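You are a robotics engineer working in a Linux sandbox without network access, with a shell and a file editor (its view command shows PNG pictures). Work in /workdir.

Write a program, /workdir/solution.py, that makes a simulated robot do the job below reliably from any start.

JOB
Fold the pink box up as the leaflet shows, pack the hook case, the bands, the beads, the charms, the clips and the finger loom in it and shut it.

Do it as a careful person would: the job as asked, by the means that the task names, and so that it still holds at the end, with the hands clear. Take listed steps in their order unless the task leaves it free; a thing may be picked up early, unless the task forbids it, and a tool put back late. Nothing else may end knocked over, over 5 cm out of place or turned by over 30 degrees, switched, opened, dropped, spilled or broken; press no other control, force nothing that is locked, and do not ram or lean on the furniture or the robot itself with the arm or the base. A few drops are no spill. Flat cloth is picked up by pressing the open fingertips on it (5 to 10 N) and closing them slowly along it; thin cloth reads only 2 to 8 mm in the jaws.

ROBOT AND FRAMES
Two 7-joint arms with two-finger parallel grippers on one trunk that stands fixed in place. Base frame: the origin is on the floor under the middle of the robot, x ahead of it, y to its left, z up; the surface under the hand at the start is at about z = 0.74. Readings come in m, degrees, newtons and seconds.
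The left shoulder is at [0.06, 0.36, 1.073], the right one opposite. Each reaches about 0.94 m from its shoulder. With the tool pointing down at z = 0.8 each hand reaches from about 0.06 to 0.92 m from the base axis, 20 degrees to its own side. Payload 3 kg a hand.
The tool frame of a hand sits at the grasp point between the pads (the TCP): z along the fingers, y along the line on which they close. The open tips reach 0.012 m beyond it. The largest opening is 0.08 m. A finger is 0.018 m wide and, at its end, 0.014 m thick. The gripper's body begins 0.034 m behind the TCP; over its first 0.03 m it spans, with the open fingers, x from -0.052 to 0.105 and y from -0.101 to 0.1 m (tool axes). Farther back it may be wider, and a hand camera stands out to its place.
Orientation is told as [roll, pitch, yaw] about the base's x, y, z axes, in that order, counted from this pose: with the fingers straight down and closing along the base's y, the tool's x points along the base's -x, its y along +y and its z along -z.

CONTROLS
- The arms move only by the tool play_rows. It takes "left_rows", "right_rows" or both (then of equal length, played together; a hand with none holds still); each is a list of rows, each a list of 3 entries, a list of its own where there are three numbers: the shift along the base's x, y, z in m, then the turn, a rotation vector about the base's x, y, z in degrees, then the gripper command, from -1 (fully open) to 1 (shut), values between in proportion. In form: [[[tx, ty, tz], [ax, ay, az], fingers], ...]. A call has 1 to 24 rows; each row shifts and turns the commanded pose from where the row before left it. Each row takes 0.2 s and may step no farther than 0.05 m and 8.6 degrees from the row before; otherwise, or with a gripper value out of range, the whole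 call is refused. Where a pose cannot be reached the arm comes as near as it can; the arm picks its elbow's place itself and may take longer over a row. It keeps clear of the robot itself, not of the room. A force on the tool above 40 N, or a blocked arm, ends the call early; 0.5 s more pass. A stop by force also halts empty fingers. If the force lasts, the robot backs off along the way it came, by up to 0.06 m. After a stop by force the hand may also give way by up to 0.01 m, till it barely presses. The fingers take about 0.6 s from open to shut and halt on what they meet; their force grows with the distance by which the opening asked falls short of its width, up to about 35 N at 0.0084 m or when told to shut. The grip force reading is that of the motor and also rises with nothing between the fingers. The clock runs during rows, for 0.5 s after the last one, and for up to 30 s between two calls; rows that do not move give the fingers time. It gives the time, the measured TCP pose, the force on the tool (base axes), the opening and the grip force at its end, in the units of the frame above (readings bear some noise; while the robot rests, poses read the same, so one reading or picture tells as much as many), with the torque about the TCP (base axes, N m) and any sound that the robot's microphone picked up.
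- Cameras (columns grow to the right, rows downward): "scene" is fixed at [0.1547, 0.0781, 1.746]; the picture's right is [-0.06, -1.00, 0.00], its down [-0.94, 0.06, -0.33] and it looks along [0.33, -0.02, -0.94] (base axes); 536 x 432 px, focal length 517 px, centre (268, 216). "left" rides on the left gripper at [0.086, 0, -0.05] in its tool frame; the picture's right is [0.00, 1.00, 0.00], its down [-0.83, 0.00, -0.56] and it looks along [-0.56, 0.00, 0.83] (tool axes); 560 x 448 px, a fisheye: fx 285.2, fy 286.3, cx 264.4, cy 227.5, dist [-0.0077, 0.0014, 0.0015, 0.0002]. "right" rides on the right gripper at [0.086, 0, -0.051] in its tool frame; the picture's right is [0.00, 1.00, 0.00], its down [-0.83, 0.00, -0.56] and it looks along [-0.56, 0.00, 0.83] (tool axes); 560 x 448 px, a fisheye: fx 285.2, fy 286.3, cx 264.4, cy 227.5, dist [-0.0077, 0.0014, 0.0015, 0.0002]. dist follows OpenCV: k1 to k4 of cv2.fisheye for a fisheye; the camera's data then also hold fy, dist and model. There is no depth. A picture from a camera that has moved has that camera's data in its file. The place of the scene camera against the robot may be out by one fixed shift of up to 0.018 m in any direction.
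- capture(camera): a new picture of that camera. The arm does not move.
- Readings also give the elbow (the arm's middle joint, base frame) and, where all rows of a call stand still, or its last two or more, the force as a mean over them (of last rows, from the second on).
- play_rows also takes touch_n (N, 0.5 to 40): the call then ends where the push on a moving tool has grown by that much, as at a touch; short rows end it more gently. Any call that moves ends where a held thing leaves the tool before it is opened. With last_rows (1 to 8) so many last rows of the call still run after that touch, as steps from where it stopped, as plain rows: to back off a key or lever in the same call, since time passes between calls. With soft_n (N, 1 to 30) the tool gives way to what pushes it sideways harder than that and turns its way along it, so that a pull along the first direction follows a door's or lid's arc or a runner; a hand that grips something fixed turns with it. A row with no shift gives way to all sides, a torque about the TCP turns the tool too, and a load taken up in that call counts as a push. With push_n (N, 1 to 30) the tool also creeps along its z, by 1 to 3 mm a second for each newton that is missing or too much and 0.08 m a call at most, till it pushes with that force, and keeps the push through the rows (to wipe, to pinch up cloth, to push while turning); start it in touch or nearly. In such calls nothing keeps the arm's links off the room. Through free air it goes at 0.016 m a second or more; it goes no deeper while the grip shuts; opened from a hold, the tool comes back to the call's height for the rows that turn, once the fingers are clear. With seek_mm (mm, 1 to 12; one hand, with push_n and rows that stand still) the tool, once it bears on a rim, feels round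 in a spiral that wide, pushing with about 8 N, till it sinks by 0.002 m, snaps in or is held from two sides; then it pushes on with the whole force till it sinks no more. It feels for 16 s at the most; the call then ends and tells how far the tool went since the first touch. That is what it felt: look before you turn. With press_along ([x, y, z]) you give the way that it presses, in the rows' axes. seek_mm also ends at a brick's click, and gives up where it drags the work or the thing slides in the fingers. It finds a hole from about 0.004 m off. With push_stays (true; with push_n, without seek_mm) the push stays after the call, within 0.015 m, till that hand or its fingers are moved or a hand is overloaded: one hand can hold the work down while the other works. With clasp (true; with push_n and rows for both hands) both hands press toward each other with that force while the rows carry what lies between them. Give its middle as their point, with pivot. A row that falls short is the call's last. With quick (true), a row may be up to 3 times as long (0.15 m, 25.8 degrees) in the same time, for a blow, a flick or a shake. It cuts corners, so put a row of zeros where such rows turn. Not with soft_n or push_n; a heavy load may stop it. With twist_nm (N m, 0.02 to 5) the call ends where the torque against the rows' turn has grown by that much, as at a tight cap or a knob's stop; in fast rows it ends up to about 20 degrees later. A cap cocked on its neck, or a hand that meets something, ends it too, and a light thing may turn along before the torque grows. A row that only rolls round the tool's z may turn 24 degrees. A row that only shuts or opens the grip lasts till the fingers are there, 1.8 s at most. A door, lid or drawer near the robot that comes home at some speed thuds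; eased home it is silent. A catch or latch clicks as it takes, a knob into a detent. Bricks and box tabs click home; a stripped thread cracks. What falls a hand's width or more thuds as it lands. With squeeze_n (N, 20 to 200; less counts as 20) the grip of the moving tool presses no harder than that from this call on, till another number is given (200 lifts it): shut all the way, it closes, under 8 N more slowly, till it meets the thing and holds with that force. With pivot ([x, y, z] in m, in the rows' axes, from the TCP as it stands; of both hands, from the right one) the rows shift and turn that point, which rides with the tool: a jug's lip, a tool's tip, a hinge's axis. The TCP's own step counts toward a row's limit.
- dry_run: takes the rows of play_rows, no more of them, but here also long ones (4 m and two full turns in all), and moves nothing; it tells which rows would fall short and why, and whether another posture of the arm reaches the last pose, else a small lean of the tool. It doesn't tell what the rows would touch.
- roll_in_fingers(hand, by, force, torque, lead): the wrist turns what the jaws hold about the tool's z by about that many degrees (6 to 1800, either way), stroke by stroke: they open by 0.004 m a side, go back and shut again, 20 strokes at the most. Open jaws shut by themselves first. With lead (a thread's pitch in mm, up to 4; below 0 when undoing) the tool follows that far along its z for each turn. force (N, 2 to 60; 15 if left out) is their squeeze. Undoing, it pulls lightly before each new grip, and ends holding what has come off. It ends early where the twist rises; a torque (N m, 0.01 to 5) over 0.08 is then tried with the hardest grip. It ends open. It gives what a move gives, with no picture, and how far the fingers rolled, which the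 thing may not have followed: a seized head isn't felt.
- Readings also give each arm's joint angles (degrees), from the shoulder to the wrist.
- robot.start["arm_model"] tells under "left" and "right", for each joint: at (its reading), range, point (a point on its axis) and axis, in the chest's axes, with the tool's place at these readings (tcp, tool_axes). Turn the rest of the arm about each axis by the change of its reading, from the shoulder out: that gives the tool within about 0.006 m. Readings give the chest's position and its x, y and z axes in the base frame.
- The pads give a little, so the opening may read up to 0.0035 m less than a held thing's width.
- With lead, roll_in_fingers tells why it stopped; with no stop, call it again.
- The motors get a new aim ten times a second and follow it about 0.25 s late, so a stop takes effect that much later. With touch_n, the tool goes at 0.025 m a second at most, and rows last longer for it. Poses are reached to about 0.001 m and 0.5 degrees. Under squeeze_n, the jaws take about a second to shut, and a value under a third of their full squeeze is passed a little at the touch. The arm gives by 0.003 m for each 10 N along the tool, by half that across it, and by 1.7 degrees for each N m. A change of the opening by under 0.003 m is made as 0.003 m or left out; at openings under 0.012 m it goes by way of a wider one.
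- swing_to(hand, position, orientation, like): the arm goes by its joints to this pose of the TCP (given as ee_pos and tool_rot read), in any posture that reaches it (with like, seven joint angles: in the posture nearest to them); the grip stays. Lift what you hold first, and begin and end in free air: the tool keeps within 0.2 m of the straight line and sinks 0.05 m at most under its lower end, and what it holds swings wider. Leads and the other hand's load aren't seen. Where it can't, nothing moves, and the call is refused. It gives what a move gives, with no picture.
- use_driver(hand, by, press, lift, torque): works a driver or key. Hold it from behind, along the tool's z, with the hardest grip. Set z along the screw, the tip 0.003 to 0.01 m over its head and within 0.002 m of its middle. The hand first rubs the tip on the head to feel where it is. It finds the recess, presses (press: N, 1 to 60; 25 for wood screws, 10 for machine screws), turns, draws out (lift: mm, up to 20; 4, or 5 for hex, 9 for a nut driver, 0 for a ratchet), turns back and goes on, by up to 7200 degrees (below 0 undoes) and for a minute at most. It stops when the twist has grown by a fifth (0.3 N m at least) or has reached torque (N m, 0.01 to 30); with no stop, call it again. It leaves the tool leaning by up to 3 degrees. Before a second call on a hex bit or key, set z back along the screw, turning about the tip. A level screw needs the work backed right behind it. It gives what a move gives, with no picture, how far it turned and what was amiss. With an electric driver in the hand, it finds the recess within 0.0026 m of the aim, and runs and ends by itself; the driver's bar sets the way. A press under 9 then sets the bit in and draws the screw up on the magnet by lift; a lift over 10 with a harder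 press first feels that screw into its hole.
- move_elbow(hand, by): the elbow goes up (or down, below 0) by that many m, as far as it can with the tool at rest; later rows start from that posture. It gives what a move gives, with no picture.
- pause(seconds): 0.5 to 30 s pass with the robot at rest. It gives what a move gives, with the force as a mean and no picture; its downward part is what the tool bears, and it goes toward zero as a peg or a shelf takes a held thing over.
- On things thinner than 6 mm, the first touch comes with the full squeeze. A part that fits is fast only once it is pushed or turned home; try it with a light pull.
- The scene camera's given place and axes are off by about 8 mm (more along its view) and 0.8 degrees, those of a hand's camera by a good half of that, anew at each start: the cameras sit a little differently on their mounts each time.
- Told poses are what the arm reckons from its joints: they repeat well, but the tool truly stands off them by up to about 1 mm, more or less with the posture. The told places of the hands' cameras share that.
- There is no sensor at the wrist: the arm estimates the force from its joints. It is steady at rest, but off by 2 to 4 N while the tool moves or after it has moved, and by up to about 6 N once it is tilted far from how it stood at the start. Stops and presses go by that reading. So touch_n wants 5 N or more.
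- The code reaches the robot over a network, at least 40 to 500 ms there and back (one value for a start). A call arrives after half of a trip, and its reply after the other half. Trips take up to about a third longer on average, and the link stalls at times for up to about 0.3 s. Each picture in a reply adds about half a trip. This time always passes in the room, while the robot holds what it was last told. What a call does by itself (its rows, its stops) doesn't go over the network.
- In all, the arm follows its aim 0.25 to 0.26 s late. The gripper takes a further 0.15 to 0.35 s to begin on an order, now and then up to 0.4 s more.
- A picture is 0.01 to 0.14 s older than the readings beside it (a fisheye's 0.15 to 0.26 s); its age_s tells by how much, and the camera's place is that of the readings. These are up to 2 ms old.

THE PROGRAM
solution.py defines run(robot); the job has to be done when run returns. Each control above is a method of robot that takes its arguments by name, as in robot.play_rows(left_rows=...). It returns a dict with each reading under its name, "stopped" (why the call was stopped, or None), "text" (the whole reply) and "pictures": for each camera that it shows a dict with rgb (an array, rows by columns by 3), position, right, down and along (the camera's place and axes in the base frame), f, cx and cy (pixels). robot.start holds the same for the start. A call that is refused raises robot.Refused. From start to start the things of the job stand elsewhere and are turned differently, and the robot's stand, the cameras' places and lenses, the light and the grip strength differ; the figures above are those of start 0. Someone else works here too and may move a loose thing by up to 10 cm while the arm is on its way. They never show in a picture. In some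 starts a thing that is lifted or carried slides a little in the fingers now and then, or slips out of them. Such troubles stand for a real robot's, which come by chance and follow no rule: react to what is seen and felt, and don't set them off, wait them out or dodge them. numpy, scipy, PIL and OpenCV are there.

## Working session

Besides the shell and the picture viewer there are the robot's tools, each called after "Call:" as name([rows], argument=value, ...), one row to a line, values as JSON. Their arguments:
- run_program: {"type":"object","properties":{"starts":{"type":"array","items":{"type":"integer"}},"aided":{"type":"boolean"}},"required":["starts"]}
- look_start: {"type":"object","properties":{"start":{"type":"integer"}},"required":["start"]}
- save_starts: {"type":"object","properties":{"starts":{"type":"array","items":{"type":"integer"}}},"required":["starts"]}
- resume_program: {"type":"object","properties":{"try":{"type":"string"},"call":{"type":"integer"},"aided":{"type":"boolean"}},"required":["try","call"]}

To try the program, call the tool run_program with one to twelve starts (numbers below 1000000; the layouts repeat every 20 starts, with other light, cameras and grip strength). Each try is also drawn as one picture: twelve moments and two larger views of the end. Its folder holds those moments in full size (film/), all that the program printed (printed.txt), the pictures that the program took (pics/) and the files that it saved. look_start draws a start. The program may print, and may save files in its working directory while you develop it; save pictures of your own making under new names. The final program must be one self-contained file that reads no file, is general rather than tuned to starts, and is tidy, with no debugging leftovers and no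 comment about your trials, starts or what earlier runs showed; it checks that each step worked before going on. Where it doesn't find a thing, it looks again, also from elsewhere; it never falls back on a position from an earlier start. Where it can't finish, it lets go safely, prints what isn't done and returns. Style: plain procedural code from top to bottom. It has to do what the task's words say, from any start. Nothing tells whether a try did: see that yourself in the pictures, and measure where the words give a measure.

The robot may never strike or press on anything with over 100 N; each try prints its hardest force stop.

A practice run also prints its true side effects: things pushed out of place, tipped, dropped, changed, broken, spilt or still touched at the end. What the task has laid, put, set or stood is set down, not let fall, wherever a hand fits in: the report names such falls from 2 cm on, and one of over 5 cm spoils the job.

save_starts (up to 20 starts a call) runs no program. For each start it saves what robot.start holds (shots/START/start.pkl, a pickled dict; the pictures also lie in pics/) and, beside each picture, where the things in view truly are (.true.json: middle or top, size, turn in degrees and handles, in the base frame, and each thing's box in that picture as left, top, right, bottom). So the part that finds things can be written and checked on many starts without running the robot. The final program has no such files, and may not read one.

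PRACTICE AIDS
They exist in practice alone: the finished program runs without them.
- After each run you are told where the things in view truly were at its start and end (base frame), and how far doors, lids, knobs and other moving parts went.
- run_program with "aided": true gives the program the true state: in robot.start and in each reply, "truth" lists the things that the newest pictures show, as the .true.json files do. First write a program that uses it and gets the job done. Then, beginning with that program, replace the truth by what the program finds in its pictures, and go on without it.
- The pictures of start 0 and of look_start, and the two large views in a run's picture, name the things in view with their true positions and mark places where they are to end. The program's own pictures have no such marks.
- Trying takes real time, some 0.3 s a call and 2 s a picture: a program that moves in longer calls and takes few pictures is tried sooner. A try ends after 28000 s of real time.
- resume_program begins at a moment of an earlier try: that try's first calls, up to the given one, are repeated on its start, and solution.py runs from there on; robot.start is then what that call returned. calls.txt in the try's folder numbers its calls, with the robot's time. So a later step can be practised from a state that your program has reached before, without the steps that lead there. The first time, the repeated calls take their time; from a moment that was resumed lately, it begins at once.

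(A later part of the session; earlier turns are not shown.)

```bash
cd /workdir; ls; wc -l src/*; cat dev/mk.sh; cat src/c_fold.py
```

```text
dev
pics
runs
shots
solution.py
src
start0
view
  224 src/a_core.py
  487 src/b_see.py
  282 src/c_fold.py
  293 src/e_pack.py
  174 src/f_shut.py
   35 src/g_main.py
   62 src/y_dev.py
 1557 total
#!/bin/bash
# mk.sh [statefile] [last step] ; extra code on stdin
cd /workdir; cat src/[a-x]_*.py src/y_dev.py > solution.py
if [ -n "$1" ] && [ "$1" != - ]; then echo "RESUME=json.loads('''$(cat runs/$1.json)''')" >> solution.py; python3 -c "import json;print('resume at call',json.load(open('runs/$1.json'))['call'])"; fi
[ -n "$2" ] && echo "LAST=$2" >> solution.py
[ -n "$3" ] && cat "$3" >> solution.py
python3 -m py_compile solution.py; rm -rf __pycache__


# ---------------------------------------------------------------- folding

FAR_SIDE = dict(name='far side', at=(81.4, 0), way=0, width=47.1, hand='front', roll=0, lean=24)
NEAR_SIDE = dict(name='near side', at=(-81.4, 0), way=180, width=47.1, hand='lid', roll=180, lean=15)
FAR_WING = dict(name='far wing', at=(77.2, 198), way=0, width=38.6, hand='lid', roll=0, lean=24)
NEAR_WING = dict(name='near wing', at=(-77.2, 198), way=180, width=38.6, hand='lid', roll=180, lean=18)
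FRONT = dict(name='front wall', at=(0, -71.6), way=-90, width=99.7, hand='front', roll=180, lean=12)
FLAP = dict(name='flap', at=(0, 251.6), way=90, width=38.1, hand='lid', roll=180, lean=28)
STRIDE = 20.0


def panel_pose(panel, contact, corner, tilt):
    """The pose that brings a point of the fingers to a point given from the panel's crease (x outward)."""
    way = Rz(panel['way'])
    tip = np.array([*panel['at'], 1.5]) + way @ (np.asarray(contact) - tilt @ np.asarray(corner))
    return tip, way @ tilt @ Rz(panel['roll']), STRIDE


def edge_pose(panel, angle, lean, roll, yaw, finger, depth, squeeze):
    """One finger's outer corner on the upper rim of the panel's edge, depth mm above the finger's end."""
    across = finger * (STRIDE / 2 + 14)
    contact = Ry(-angle) @ [panel['width'] - squeeze, across, 1.5]
    return panel_pose(panel, contact, [-9, across, depth], Ry(lean) @ Rx(roll) @ Rz(yaw))


def push_pose(panel, angle, lean, depth=9.0, squeeze=0.0):
    """Both fingers against the outside of the panel when it stands at that angle."""
    if angle + lean < 90:
        contact, corner = [panel['width'] - squeeze, 0, -1.5], [-9, 0, depth]
    else:
        contact, corner = [panel['width'] - depth, 0, -1.5 - 18 * max(sin(angle + lean - 180), 0)], [-9, 0, 0]
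    return panel_pose(panel, Ry(-angle) @ contact, corner, Ry(lean))


def sweep(first, last, each=8.0):
    return np.linspace(first, last, int(abs(last - first) / each) + 2)


def catch_edge(panel, deeper):
    """Get the fingers below a flat panel's edge: one drags the edge up, the other steps down beside it."""
    hand, out = panel['hand'], Rz(panel['way'])[:, 0]
    up = np.degrees(7.0 / panel['width'])
    lean = -max(up, 6)
    start = edge_pose(panel, 0, -5, -1, 6, 1, 4, -5)
    travel(**{hand: shifted(start, [0, 0, 7])})
    free = force(hand)[2]
    move(step=2.5, **{hand: [start]})
    sink = [0, 0, max(force(hand)[2] - free - 3, 0) / 2 - np.clip(where(hand)[0][2] - 0.6, 0, 3) - deeper]
    move(**{hand: [shifted(start, sink)]})
    free, squeeze = force(hand) @ out, 7.0
    for _ in range(4):
        move(step=3, **{hand: [shifted(edge_pose(panel, 0, -5, -1, 6, 1, 4, squeeze), sink)]})
        push = force(hand) @ out - free
        if push > 10:
            break
        squeeze += (13 - push) / 2
    lift = 0.0
    for _ in range(3):
        move(step=2, turn=3, **{hand: [shifted(edge_pose(panel, up, lean, -1, 6, 1, 4, squeeze), [0, 0, lift])]})
        off = where(hand)[0] - edge_pose(panel, up, lean, -1, 6, 1, 4, 0)[0]
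        push = force(hand) @ out - free
        if push < 2.5:
            return None
        if push > 9 and off[2] > -0.5:
            break
        squeeze += max(12 - push, 0) / 2
        lift += max(0.7 - off[2], 0)
    found = dict(panel, at=tuple(panel['at'] + (off @ out) * out[:2]))
    squeeze += off @ out
    roll = np.degrees((5.3 + off[2]) / (STRIDE + 28))
    steps = [edge_pose(found, up, lean, roll, 6, 1, 4, squeeze), edge_pose(found, up, lean, roll, 0, 1, 4, squeeze),
             edge_pose(found, up, lean, roll, -6, -1, 10.1 + off[2], squeeze),
             edge_pose(found, up * 1.6, 0, 0, -6, -1, 10.1 + off[2], squeeze), push_pose(found, up * 2.4, 5, 7, squeeze)]
    move(step=2.5, turn=4, **{hand: [shifted(pose, [0, 0, lift]) for pose in steps]})
    return found if force(hand) @ out - free > 4 else None


def raise_edge(panel, angle):
    """Bring a flat panel up to that angle, the hand leaning out more as it goes. Notes where the card has slid."""
    hand, lean = panel['hand'], panel['lean']
    for deeper in (0, 1):
        found = catch_edge(panel, deeper)
        if found:
            first = np.degrees(21 / panel['width'])
            move(step=7, **{hand: [push_pose(found, a, np.interp(a, [30, 100], [5, lean]), 7, 3)
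                                   for a in sweep(first, angle)]})
            return found
        move(step=6, **{hand: [shifted(aimed(hand), Rz(panel['way']) @ [20, 0, 0])]})
    raise Trouble(f"the {panel['name']} would not come up from the table")


def ease_off(panels, angle, leans):
    """Let the panels spring back under the fingers."""
    back = sweep(angle, 0.45 * angle, 14)
    move(step=14, **{p['hand']: [push_pose(p, a, lean, 9, -3) for a in back] + [push_pose(p, back[-1], lean, 9, -14)]
                     for p, lean in zip(panels, leans)})


def pin_beside(panel):
    """Pin the card next to a side or a wing with the hand that is not to fold it."""
    x, lean = (-55, -25) if panel['way'] == 0 else (35, 22)
    retire(panel['hand'])
    hold_down(other(panel['hand']), x, panel['at'][1], Ry(lean))


def start_side(panel):
    pin_beside(panel)
    raise_edge(panel, 105)
    ease_off([panel], 105, [panel['lean']])


def squeeze_sides(angle):
    """Bend both sides well past upright, each hand backing the other."""
    travel(**{p['hand']: push_pose(p, 45, 0, 9, -10) for p in (FAR_SIDE, NEAR_SIDE)})
    move(step=7, **{p['hand']: [push_pose(p, a, np.interp(a, [75, 120], [0, lean])) for a in sweep(45, angle)]
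                    for p, lean in ((FAR_SIDE, 30), (NEAR_SIDE, 16))})
    wait(6)
    ease_off([FAR_SIDE, NEAR_SIDE], angle, [30, 16])


def straighten_sides():
    sides = FAR_SIDE, NEAR_SIDE
    travel(**{p['hand']: push_pose(p, 70, 12, 9, -8) for p in sides})
    move(step=6, **{p['hand']: [push_pose(p, a, 12) for a in (72, 83, 95, 95)] + [push_pose(p, 72, 12)] for p in sides})


def ear_pose(side, end, angle, reach=41.0, gap=30.0):
    """The outer fingertip low against the outside of an ear that is folded in by that angle."""
    along = np.array([-side * sin(angle), end * cos(angle), 0])
    outward = np.array([side * cos(angle), end * sin(angle), 0])
    clear = 1.5 + np.abs(outward) @ [7, 9, 0]
    finger = np.array([side * 84.0, end * 68.4, np.interp(angle, [0, 90], [9, 16])]) + reach * along + clear * outward
    tilt = Ry(side * np.interp(angle, [70, 120, 160], [11, 0, -9]))
    return finger - tilt @ [side * (gap / 2 + 7), 0, 0], tilt @ Rz(-end * 90), gap


def fold_ears(end, sides, angle):
    """Fold ears at the front (end -1) or the back (end 1) while the other hand pins the card."""
    hand = 'front' if end < 0 else 'lid'
    hold_down(other(hand), 0, -end * 150, Rx(end * 10) @ Rz(end * 90), 22)
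    for side in sides:
        travel(**{hand: ear_pose(side, end, -20)})
        move(step=12, **{hand: [ear_pose(side, end, a) for a in sweep(-20, angle, 12)]})
        wait(2.5)
        move(step=16, **{hand: [ear_pose(side, end, a) for a in sweep(angle, 0.4 * angle, 18)]})


def wall_top(front):
    """Where the front wall's upper crease is (y, z) when the wall stands at that angle."""
    return -71.6 - 47.2 * cos(front), 1.5 + 47.2 * sin(front)


def over_pose(found, front, total, lean):
    """Both fingers on the inner wall, a little above the wall's top."""
    y, z = wall_top(front)
    rest = dict(found, at=(0, y + found['at'][1] + 71.6), width=51.2)
    return shifted(push_pose(rest, total, lean, 20), [0, 0, z - 1.5])


def raise_front():
    """Raise the front wall and bend its top over the ears."""
    hold_down('lid', 0, 30, Rx(-8) @ Rz(-90), 24, 40)
    found = raise_edge(FRONT, 80)
    move(step=7, front=[over_pose(found, 78, 78, 15)])
    move(step=7, front=[over_pose(found, np.interp(a, [78, 110], [78, 90]), a, np.interp(a, [78, 130, 165], [15, 25, 15]))
                        for a in sweep(85, 166)])
    wait(2)
    move(step=12, front=[over_pose(found, *at, 20) for at in ((78, 140), (66, 116), (54, 92), (42, 75))])


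def roll_pose(hinge, angle, reach, lean, gap):
    """Jaws across the front wall, the inner fingertip on a panel that points at that angle from its hinge (y, z)."""
    along, outward = np.array([0, -cos(angle), sin(angle)]), np.array([0, -sin(angle), -cos(angle)])
    across = Rx(lean)[:, 1]
    pad = np.array([0, *hinge]) + reach * along + (1.5 + max(-14 * across @ outward, 0)) * outward
    return pad - gap / 2 * across, Rx(lean), gap


def clamp_pose(z, lean, gap):
    """The outer fingertip against the upright front wall, the inner one at height z."""
    across = Rx(lean)[:, 1]
    return np.array([0, -73.5, z - gap * across[2]]) + gap / 2 * across, Rx(lean), gap


def roll_front():
    """Sweep the inner wall down over the front ears, pressing close to its crease, and pinch it upright."""
    hold_down('lid', 0, 165, Rx(-8) @ Rz(-90), 14)
    front = S['angles']['front wall']
    total = front + S['angles']['wall top'] + S['angles'].get('inner wall', 0)
    path = [roll_pose(wall_top(wall), a, np.interp(a, [100, 160], [35, 24]), 30, 43)
            for wall, a in np.linspace((front - 4, total - 3), (87.5, 160), 12)]
    travel(front=shifted(path[0], [0, -10, 0]), z=110)
    move(step=7, front=path)
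    move(step=2, turn=2, front=[roll_pose(wall_top(90), *at, 43) for at in ((168, 24, 30), (176, 26, 30), (184, 29, 30), (192, 32, 28))]
         + [clamp_pose(36, 14, 40), clamp_pose(31, 8, 39)])
    wait(2)
    move(step=2, front=[clamp_pose(*at) for at in ((24, 2, 38), (16, 0, 34), (9, 0, 30))])
    move(step=1.5, front=[clamp_pose(*at) for at in ((8, 0, 25), (9, 0, 20), (9, 0, 15))])
    move(step=1, options=dict(squeeze_n=20), front=[(*clamp_pose(9, 0, 10)[:2], 0)])
    grip('front', 0)
    pinched = opening('front')
    move(step=1.5, options=dict(touch_n=28), front=[shifted(aimed('front'), [0, 0, -12])])
    grip('front', 30)
    if pinched > 14:
        raise Trouble('the inner wall would not come down')


def lock_front():
    """Press on the wall's top, so that the tabs click into their slots."""
    top = np.array([0, -65, 56.0]), Rz(90), 60
    travel(front=top)
    move(step=3, options=dict(touch_n=28), front=[raised(top, 38)])


def attempt(action, *args):
    """Do something that may fail. The next look tells how far it got."""
    try:
        action(*args)
    except Trouble as trouble:
        print(f'Trying again: {trouble}.')
        move(step=10, **{hand: [shifted(aimed(hand), [0, 0, 15])] for hand in S['arm']})


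def tries(what, count=4):
    """Counts the tries at a step, and gives up after the last."""
    yield from range(count)
    raise Trouble(what)


def fold_sides():
    for panel in (FAR_SIDE, NEAR_SIDE):
        for _ in tries(f"the {panel['name']} is not raised"):
            clear_way()
            attempt(start_side, panel)
            look('far side', 'near side')
            if S['angles'][panel['name']] > 35:
                break
    for again in tries('the sides do not stay up'):
        attempt(squeeze_sides, 153 + 4 * again)
        S['angles'].update({'far side': 87, 'near side': 87})
        look('far side', 'near side')
        if min(S['angles']['far side'], S['angles']['near side']) > 78:
            break


def fold_all_ears():
    for end, name, angle in ((1, ' back ear', 162), (-1, ' front ear', 146)):
        ears = {1: 'far' + name, -1: 'near' + name}
        left = list(ears)
        for again in tries(f'a{name} is not folded in'):
            attempt(fold_ears, end, left, angle + 4 * again)
            look('far side', 'near side', *ears.values())
            left = [side for side in ears if S['angles'][ears[side]] < 74]
            if not left:
                break
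    for _ in tries('the sides are not upright'):
        attempt(straighten_sides)
        look('far side', 'near side')
        if min(S['angles']['far side'], S['angles']['near side']) > 81:
            break


def fold_front():
    for _ in tries('the front wall is not raised'):
        clear_way()
        attempt(raise_front)
        S['angles'].update({'front wall': 50, 'wall top': 31})
        look('front wall', 'wall top')
        if S['angles']['front wall'] > 35 and S['angles']['wall top'] > 12:
            break
    S['heard'] = ''
    for _ in tries('the tabs have not clicked home'):
        attempt(roll_front)
        attempt(lock_front)
        if 'click' in S['heard']:
            break
        S['angles'].update({'front wall': 53, 'wall top': 53, 'inner wall': 58})
        look('inner wall', 'wall top', 'front wall')
    S['angles'].update({name: 90 for name in PANELS if 'front' in name or 'side' in name}, **{'wall top': 88, 'inner wall': 92})
    look('far back ear', 'near back ear')
```

```bash
cd /workdir; cat src/a_core.py; cat src/g_main.py; cat src/y_dev.py
```

```text
import re

import numpy as np
import cv2
from scipy.optimize import least_squares
from scipy.spatial.transform import Rotation

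TABLE = 740.0
TIP = 12.0
WRIST = 230.0
DOWN = np.diag([-1.0, 1.0, -1.0])
ELBOW_OUT = [-65, 55, 88, 140, -65, 70, 60]
S = {}


class Trouble(Exception):
    """A step could not be done."""


# ---------------------------------------------------------------- moving

def Rx(a):
    return Rotation.from_euler('x', a, degrees=True).as_matrix()


def Ry(a):
    return Rotation.from_euler('y', a, degrees=True).as_matrix()


def Rz(a):
    return Rotation.from_euler('z', a, degrees=True).as_matrix()


def sin(a):
    return np.sin(np.radians(a))


def cos(a):
    return np.cos(np.radians(a))


def set_frame(x, y, yaw, mirror):
    """Work in the box's frame: mm, x away from the robot, y toward the lid, z up from the table."""
    S['origin'] = np.array([x, y, TABLE])
    S['yaw'], S['mirror'] = yaw, mirror
    S['flip'] = np.diag([1.0, mirror, 1.0])
    S['axes'] = Rz(yaw) @ S['flip']
    S['arm'] = {'lid': 'left', 'front': 'right'} if mirror > 0 else {'lid': 'right', 'front': 'left'}


def to_world(p):
    return S['origin'] + np.asarray(p, float) @ S['axes'].T


def to_box(p):
    return (np.asarray(p, float) - S['origin']) @ S['axes']


def measured(arm):
    """The fingertips' middle and the tool's axes, in the base frame."""
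    axes = Rotation.from_euler('xyz', S['last'][arm + '_tool_rot'], degrees=True).as_matrix() @ DOWN
    return np.array(S['last'][arm + '_ee_pos']) * 1000 + TIP * axes[:, 2], axes


def where(hand):
    """A hand's pose in the box's frame: fingertips, turn from straight down, opening asked."""
    arm = S['arm'][hand]
    tip, axes = measured(arm)
    return to_box(tip), S['axes'].T @ axes @ S['flip'] @ DOWN, S['aim'][arm][2]


def force(hand):
    return np.array(S['last'][S['arm'][hand] + '_wrist_force']) @ S['axes']


def opening(hand):
    return S['last'][S['arm'][hand] + '_finger_gap'] * 1000


def resync(arm):
    tip, axes = measured(arm)
    S['aim'][arm] = (tip - TIP * axes[:, 2], axes, S['aim'][arm][2])


def begin(robot):
    S['robot'], S['last'] = robot, robot.start
    S.update(mount={'left': np.zeros(6), 'right': np.zeros(6)}, angles={}, things={}, packed=[], holding=None, heard='')
    S['aim'] = {arm: (None, None, robot.start[arm + '_finger_gap'] * 1000) for arm in ('left', 'right')}
    for arm in S['aim']:
        resync(arm)


def move(step=40.0, turn=8.0, options=None, **paths):
    """Take each named hand through its poses (tip, turn, opening). Returns why it stopped, or None."""
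    arms = {hand: S['arm'][hand] for hand in paths}
    rows, leg_of_row = {arm: [] for arm in arms.values()}, []
    for leg, poses in enumerate(zip(*paths.values())):
        legs, count = {}, 1
        for arm, (tip, tilt, gap) in zip(arms.values(), poses):
            axes = S['axes'] @ tilt @ DOWN @ S['flip']
            tcp = to_world(tip) - TIP * axes[:, 2]
            shift = tcp - S['aim'][arm][0]
            spin = Rotation.from_matrix(axes @ S['aim'][arm][1].T).as_rotvec(degrees=True)
            count = max(count, int(np.ceil(max(np.linalg.norm(shift) / step, np.linalg.norm(spin) / turn))))
            legs[arm] = shift, spin, float(np.clip(1 - gap / 40, -1, 1))
            S['aim'][arm] = tcp, axes, gap
        for arm, (shift, spin, fingers) in legs.items():
            rows[arm] += [[(shift / count / 1000).tolist(), (spin / count).tolist(), fingers]] * count
        leg_of_row += [leg] * count
    for first in range(0, len(leg_of_row), 24):
        S['last'] = S['robot'].play_rows(**{arm + '_rows': r[first:first + 24] for arm, r in rows.items()},
                                         **(options or {}))
        S['heard'] += S['last'].get('heard') or ''
        trace(paths)  #DEV
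        stop = S['last']['stopped'] or ('out of reach' if 'out of reach' in S['last']['text'] else None)
        if stop:
            for arm in S['aim'] if 'force' in stop else rows:
                resync(arm)
            if 'left the tool' in stop and S['holding']:
                S['holding'] = None
            elif 'left the tool' in stop:
                row = re.search(r'stopped in row (\d+)', S['last']['text'])
                done = leg_of_row[min(first + (int(row[1]) - 1 if row else 0), len(leg_of_row) - 1)]
                return move(step, turn, options, **{hand: path[done:] for hand, path in paths.items()})
            if 'passed its limit' in stop:
                raise Trouble('a hand ran into something')
            return stop
    return None


def wait(seconds):
    S['last'] = S['robot'].pause(seconds=seconds)
    trace([])  #DEV


def shifted(pose, by):
    return np.add(pose[0], by), pose[1], pose[2]


def raised(pose, z):
    return np.array([pose[0][0], pose[0][1], z]), pose[1], pose[2]


def aimed(hand):
    """The pose last asked of a hand, in the box's frame."""
    tcp, axes, gap = S['aim'][S['arm'][hand]]
    return to_box(tcp + TIP * axes[:, 2]), S['axes'].T @ axes @ S['flip'] @ DOWN, gap


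def rest_pose(hand, z=170):
    side = 1 if S['arm'][hand] == 'left' else -1
    return to_box([450, side * 370, TABLE + z]), Rz(-S['mirror'] * S['yaw']), 60


def other(hand):
    return 'front' if hand == 'lid' else 'lid'


def grip(hand, gap, options=None):
    """Open or shut the jaws where they are, and wait for them."""
    return move(options=options, **{hand: [(*aimed(hand)[:2], gap)]})


def from_shoulder(hand, point):
    return (point - to_box([60, 360 if S['arm'][hand] == 'left' else -360, 0])) * [1, 1, 0]


def within_reach(hand, pose):
    """The pose, leaned about the fingertips if its wrist would be too near to the shoulder or too far from it."""
    tip, tilt, gap = pose
    away = from_shoulder(hand, tip + WRIST * tilt[:, 2])
    distance = np.linalg.norm(away)
    more = np.clip(distance, np.interp(tip[2], [5, 70], [315, 375]), 770) - distance
    return tip, Rotation.from_rotvec(np.cross([0, 0, 1], away / distance) * more / WRIST).as_matrix() @ tilt, gap


def travel(z=85, **goals):
    """Up, across and gently down again, so as to pass over the box and the things."""
    paths = {}
    for hand, goal in goals.items():
        now, top = aimed(hand), max(z, goal[0][2])
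        path = [raised(now, max(z, now[0][2]))] + [raised(goal, min(top, goal[0][2] + h)) for h in (top, 40, 20)]
        paths[hand] = [within_reach(hand, pose) for pose in path]
    stop = move(turn=8.4, **paths)
    for hand in goals:
        if np.linalg.norm(where(hand)[0] - aimed(hand)[0]) > 3.5:
            resync(S['arm'][hand])
    if not stop and any(goal[0][2] < z for goal in goals.values()):
        stop = move(step=7, **{hand: [goal] for hand, goal in goals.items()})
    return stop


def swing_elbow_out(arm, position):
    try:
        S['last'] = S['robot'].swing_to(hand=arm, position=position, orientation=[0, 0, 0], like=ELBOW_OUT)
    except S['robot'].Refused:
        print(f'The {arm} arm keeps its posture.')
    trace([])  #DEV
    resync(arm)


def keep_elbows_out():
    """Keep to the posture in which the forearms come in from the sides and so never cross."""
    for hand, arm in S['arm'].items():
        if S['last'][arm + '_joint angles'][1] < 45:
            travel(**{hand: rest_pose(hand, 300), other(hand): rest_pose(other(hand))})
            log('SWING', arm)  #DEV
            swing_elbow_out(arm, S['last'][arm + '_ee_pos'])


def retire(*hands):
    goals = {hand: rest_pose(hand) for hand in hands if np.linalg.norm(aimed(hand)[0] - rest_pose(hand)[0]) > 20}
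    if goals:
        travel(**goals)


def hold_down(hand, x, y, tilt, newtons=26, gap=70):
    """Pin the card to the table with both fingertips, until the hand is moved again."""
    pose = np.array([x, y, 3 + np.abs(tilt[2, :2]) @ [9, gap / 2 + 14]]), tilt, gap
    travel(**{hand: shifted(pose, [0, 0, 7])})
    free, depth = force(hand)[2], min(newtons / 3, 6)
    move(step=2, **{hand: [shifted(pose, [0, 0, -depth])]})
    depth += np.clip((newtons - force(hand)[2] + free) / 2.6, -1, 8)
    move(step=3, **{hand: [shifted(pose, [0, 0, -depth])]})


# ---------------------------------------------------------------- the job

STEPS = [(survey, 'finding the box and the things'), (place_blank, 'laying the blank straight'),
         (fold_sides, 'raising the sides'), (fold_all_ears, 'folding the ears'), (fold_front, 'rolling the front wall'),
         (fold_lid_edges, 'folding the wings and the flap'), (pack, 'packing'), (shut, 'shutting the lid')]


def let_go():
    """Set down whatever is still held, and take both hands out of the way."""
    hand = S['holding']
    if hand:
        move(step=5, options=dict(touch_n=8), **{hand: [raised(aimed(hand), HOLD)]})
        release(hand)
    retire('front', 'lid')


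def run(robot):
    begin(robot)
    for number, (step, _) in enumerate(STEPS):
        if skip(number):  #DEV
            continue  #DEV
        try:
            step()
        except (Trouble, robot.Refused) as trouble:
            print(f'Stopped: {trouble}. Not done: ' + ', '.join(what for _, what in STEPS[number:]) + '.')
            break
    else:
        print('The box is folded, packed and shut.')
    try:
        let_go()
    except (Trouble, robot.Refused) as trouble:
        print(f'The hands are not drawn back: {trouble}.')
    finish()  #DEV


np.set_printoptions(precision=1,suppress=True,linewidth=200,legacy='1.25')
import json,sys,pickle
_f=open('log.txt','w'); T={}; _g=open('joints.txt','w')
RESUME=None; LAST=99; OFF=0
def log(*a): print(*a,file=_f,flush=True)
def short(n): return ''.join(w[:2] for w in n.split())
def tname(n):
    m=S['mirror']>0
    return 'pink box '+n.replace('far ','right ' if m else 'left ').replace('near ','left ' if m else 'right ').replace('wing','lid wing').replace('flap','lid flap')
def note(r):
    new=[t['name'] for t in r.get('truth',[])]; s=''
    for t in r.get('truth',[]):
        o=T.get(t['name'])
        if o and 'centre' in t and 'carry' not in S.get('fn','') and 'slide' not in S.get('fn','') and 'nudge' not in S.get('fn','') and not t['name'].startswith('pink box ') and np.linalg.norm(np.subtract(o['centre'],t['centre']))>.012 and S['last'].get('left_finger_gap') and t['name']!=S.get('inhand'): s+=f" MOVED {t['name']} {np.round(np.subtract(t['centre'],o['centre'])*1000)}"
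        if t.get('tilt',0)>12: s+=f" TILT {t['name']} {t['tilt']}"
        T[t['name']]=t
    if not new or 'origin' not in S: return ''
    s+=' '+' '.join(f"{short(n)}={T[tname(n)]['now']:.0f}" for n in PANELS if tname(n) in new and abs(T[tname(n)].get('now',0)-S['angles'].get(n,0))>4)
    if 'pink box' in new: b=T['pink box']; s+=f" |{np.round(to_box(np.array(b['centre'])*1000)).astype(int)} {(b['yaw']-S['yaw']+90)%180-90:.0f} {b['tilt']}"
    return s
def num(): return S['robot']._n-1+OFF
def trace(hs):
    r=S['last']; s=''
    print(json.dumps({k:v for k,v in r.items() if k.startswith(('left','right','time'))}|{'n':num()},default=lambda a:a.tolist()),file=_g,flush=True)
    for h in hs: s+=f" {h[0]}{where(h)[0]} F{np.round(force(h)).astype(int)} g{opening(h):.0f}"
    extra=[l[:160] for l in r['text'].split('\n') if not l.startswith(('left_','right_','chest','time','left joints','right joints','stops so far'))]
    fr=sys._getframe(1); names=[]
    while fr and fr.f_code.co_name!='run':
        if fr.f_code.co_name not in ('move','<dictcomp>','<listcomp>'): names.append(fr.f_code.co_name)
        fr=fr.f_back
    S['fn']=' '.join(names)
    log(f"[{num()}] {'<'.join(names[:2])}{s}",extra or '',note(r))
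def photograph(arm):
    r=S['robot'].capture(camera=arm); log(f"[{num()}] cap",arm,note(r)); return prepare(r['pictures'][arm],arm)
def seen(pose,angles,share,moved):
    b=T.get('pink box'); e=''
    if b: e=f"err {(pose[:2]-np.array(b['centre'][:2])*1000)} {(pose[2]-b['yaw']+90)%180-90:.1f}"
    log(f"[{num()}] SEEN {pose} {share:.2f} {e}",' '.join(f"{short(n)}={angles[n]:.0f}"+(f"/{T[tname(n)]['now']:.0f}" if tname(n) in T else '') for n in moved))
def seen_thing(n,e):
    t=T.get(n)
    if t: log(f"[{num()}] THING {n} err {S['things'][n][:2]-np.array(t['centre'][:2])*1000} {(S['things'][n][2]-t['yaw']+90)%180-90 if n[0] in 'hf' else 0:.0f} floor {S['things'][n][3]:.0f}"+(f' SHIFTED {S["things"][n][:2]-e[:2]}' if np.linalg.norm(S['things'][n][:2]-e[:2])>8 else ''))
def skip(number):
    global OFF
    if RESUME:
        if number==0:
            st=RESUME['S']; OFF=RESUME['call']
            S.update(mount={k:np.array(v) for k,v in st['mount'].items()},things={k:np.array((v+[0])[:4]) for k,v in st['things'].items()},angles=st['angles'],packed=st['packed'],edge=st['edge'],clutter=np.zeros(PLAN.shape[:2]),**{k:np.array(st[k]) for k in ('pose','place','leaflet')})
            set_frame(*S['pose'],st['mirror']); note(S['last'])
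        if number<RESUME['step']: return True
    if number:
        json.dump(dict(step=number,call=num(),S={k:S[k] for k in ('mount','things','angles','packed','edge','pose','place','leaflet','mirror')}),open(f'state{number}.json','w'),default=lambda a:a.tolist())
    if number==1: log('PLACE',S['place'],'edge',S['edge'][0],'leaflet',S['leaflet'].ravel(),'mirror',S['mirror'])
    log(f"[{num()}] STEP {number} t={S['last']['time']:.0f}")
    return number>LAST
def finish():
    r=S['robot'].capture(camera='scene'); note(r); log('END',f"t={S['last']['time']:.0f}",' '.join(f"{short(n)}={T[tname(n)]['now']:.0f}" for n in PANELS if tname(n) in T and 'now' in T[tname(n)]))
_print=print
def print(*a,**k):
    if 'file' not in k: log('PRINT',*a)
    _print(*a,**k)
```

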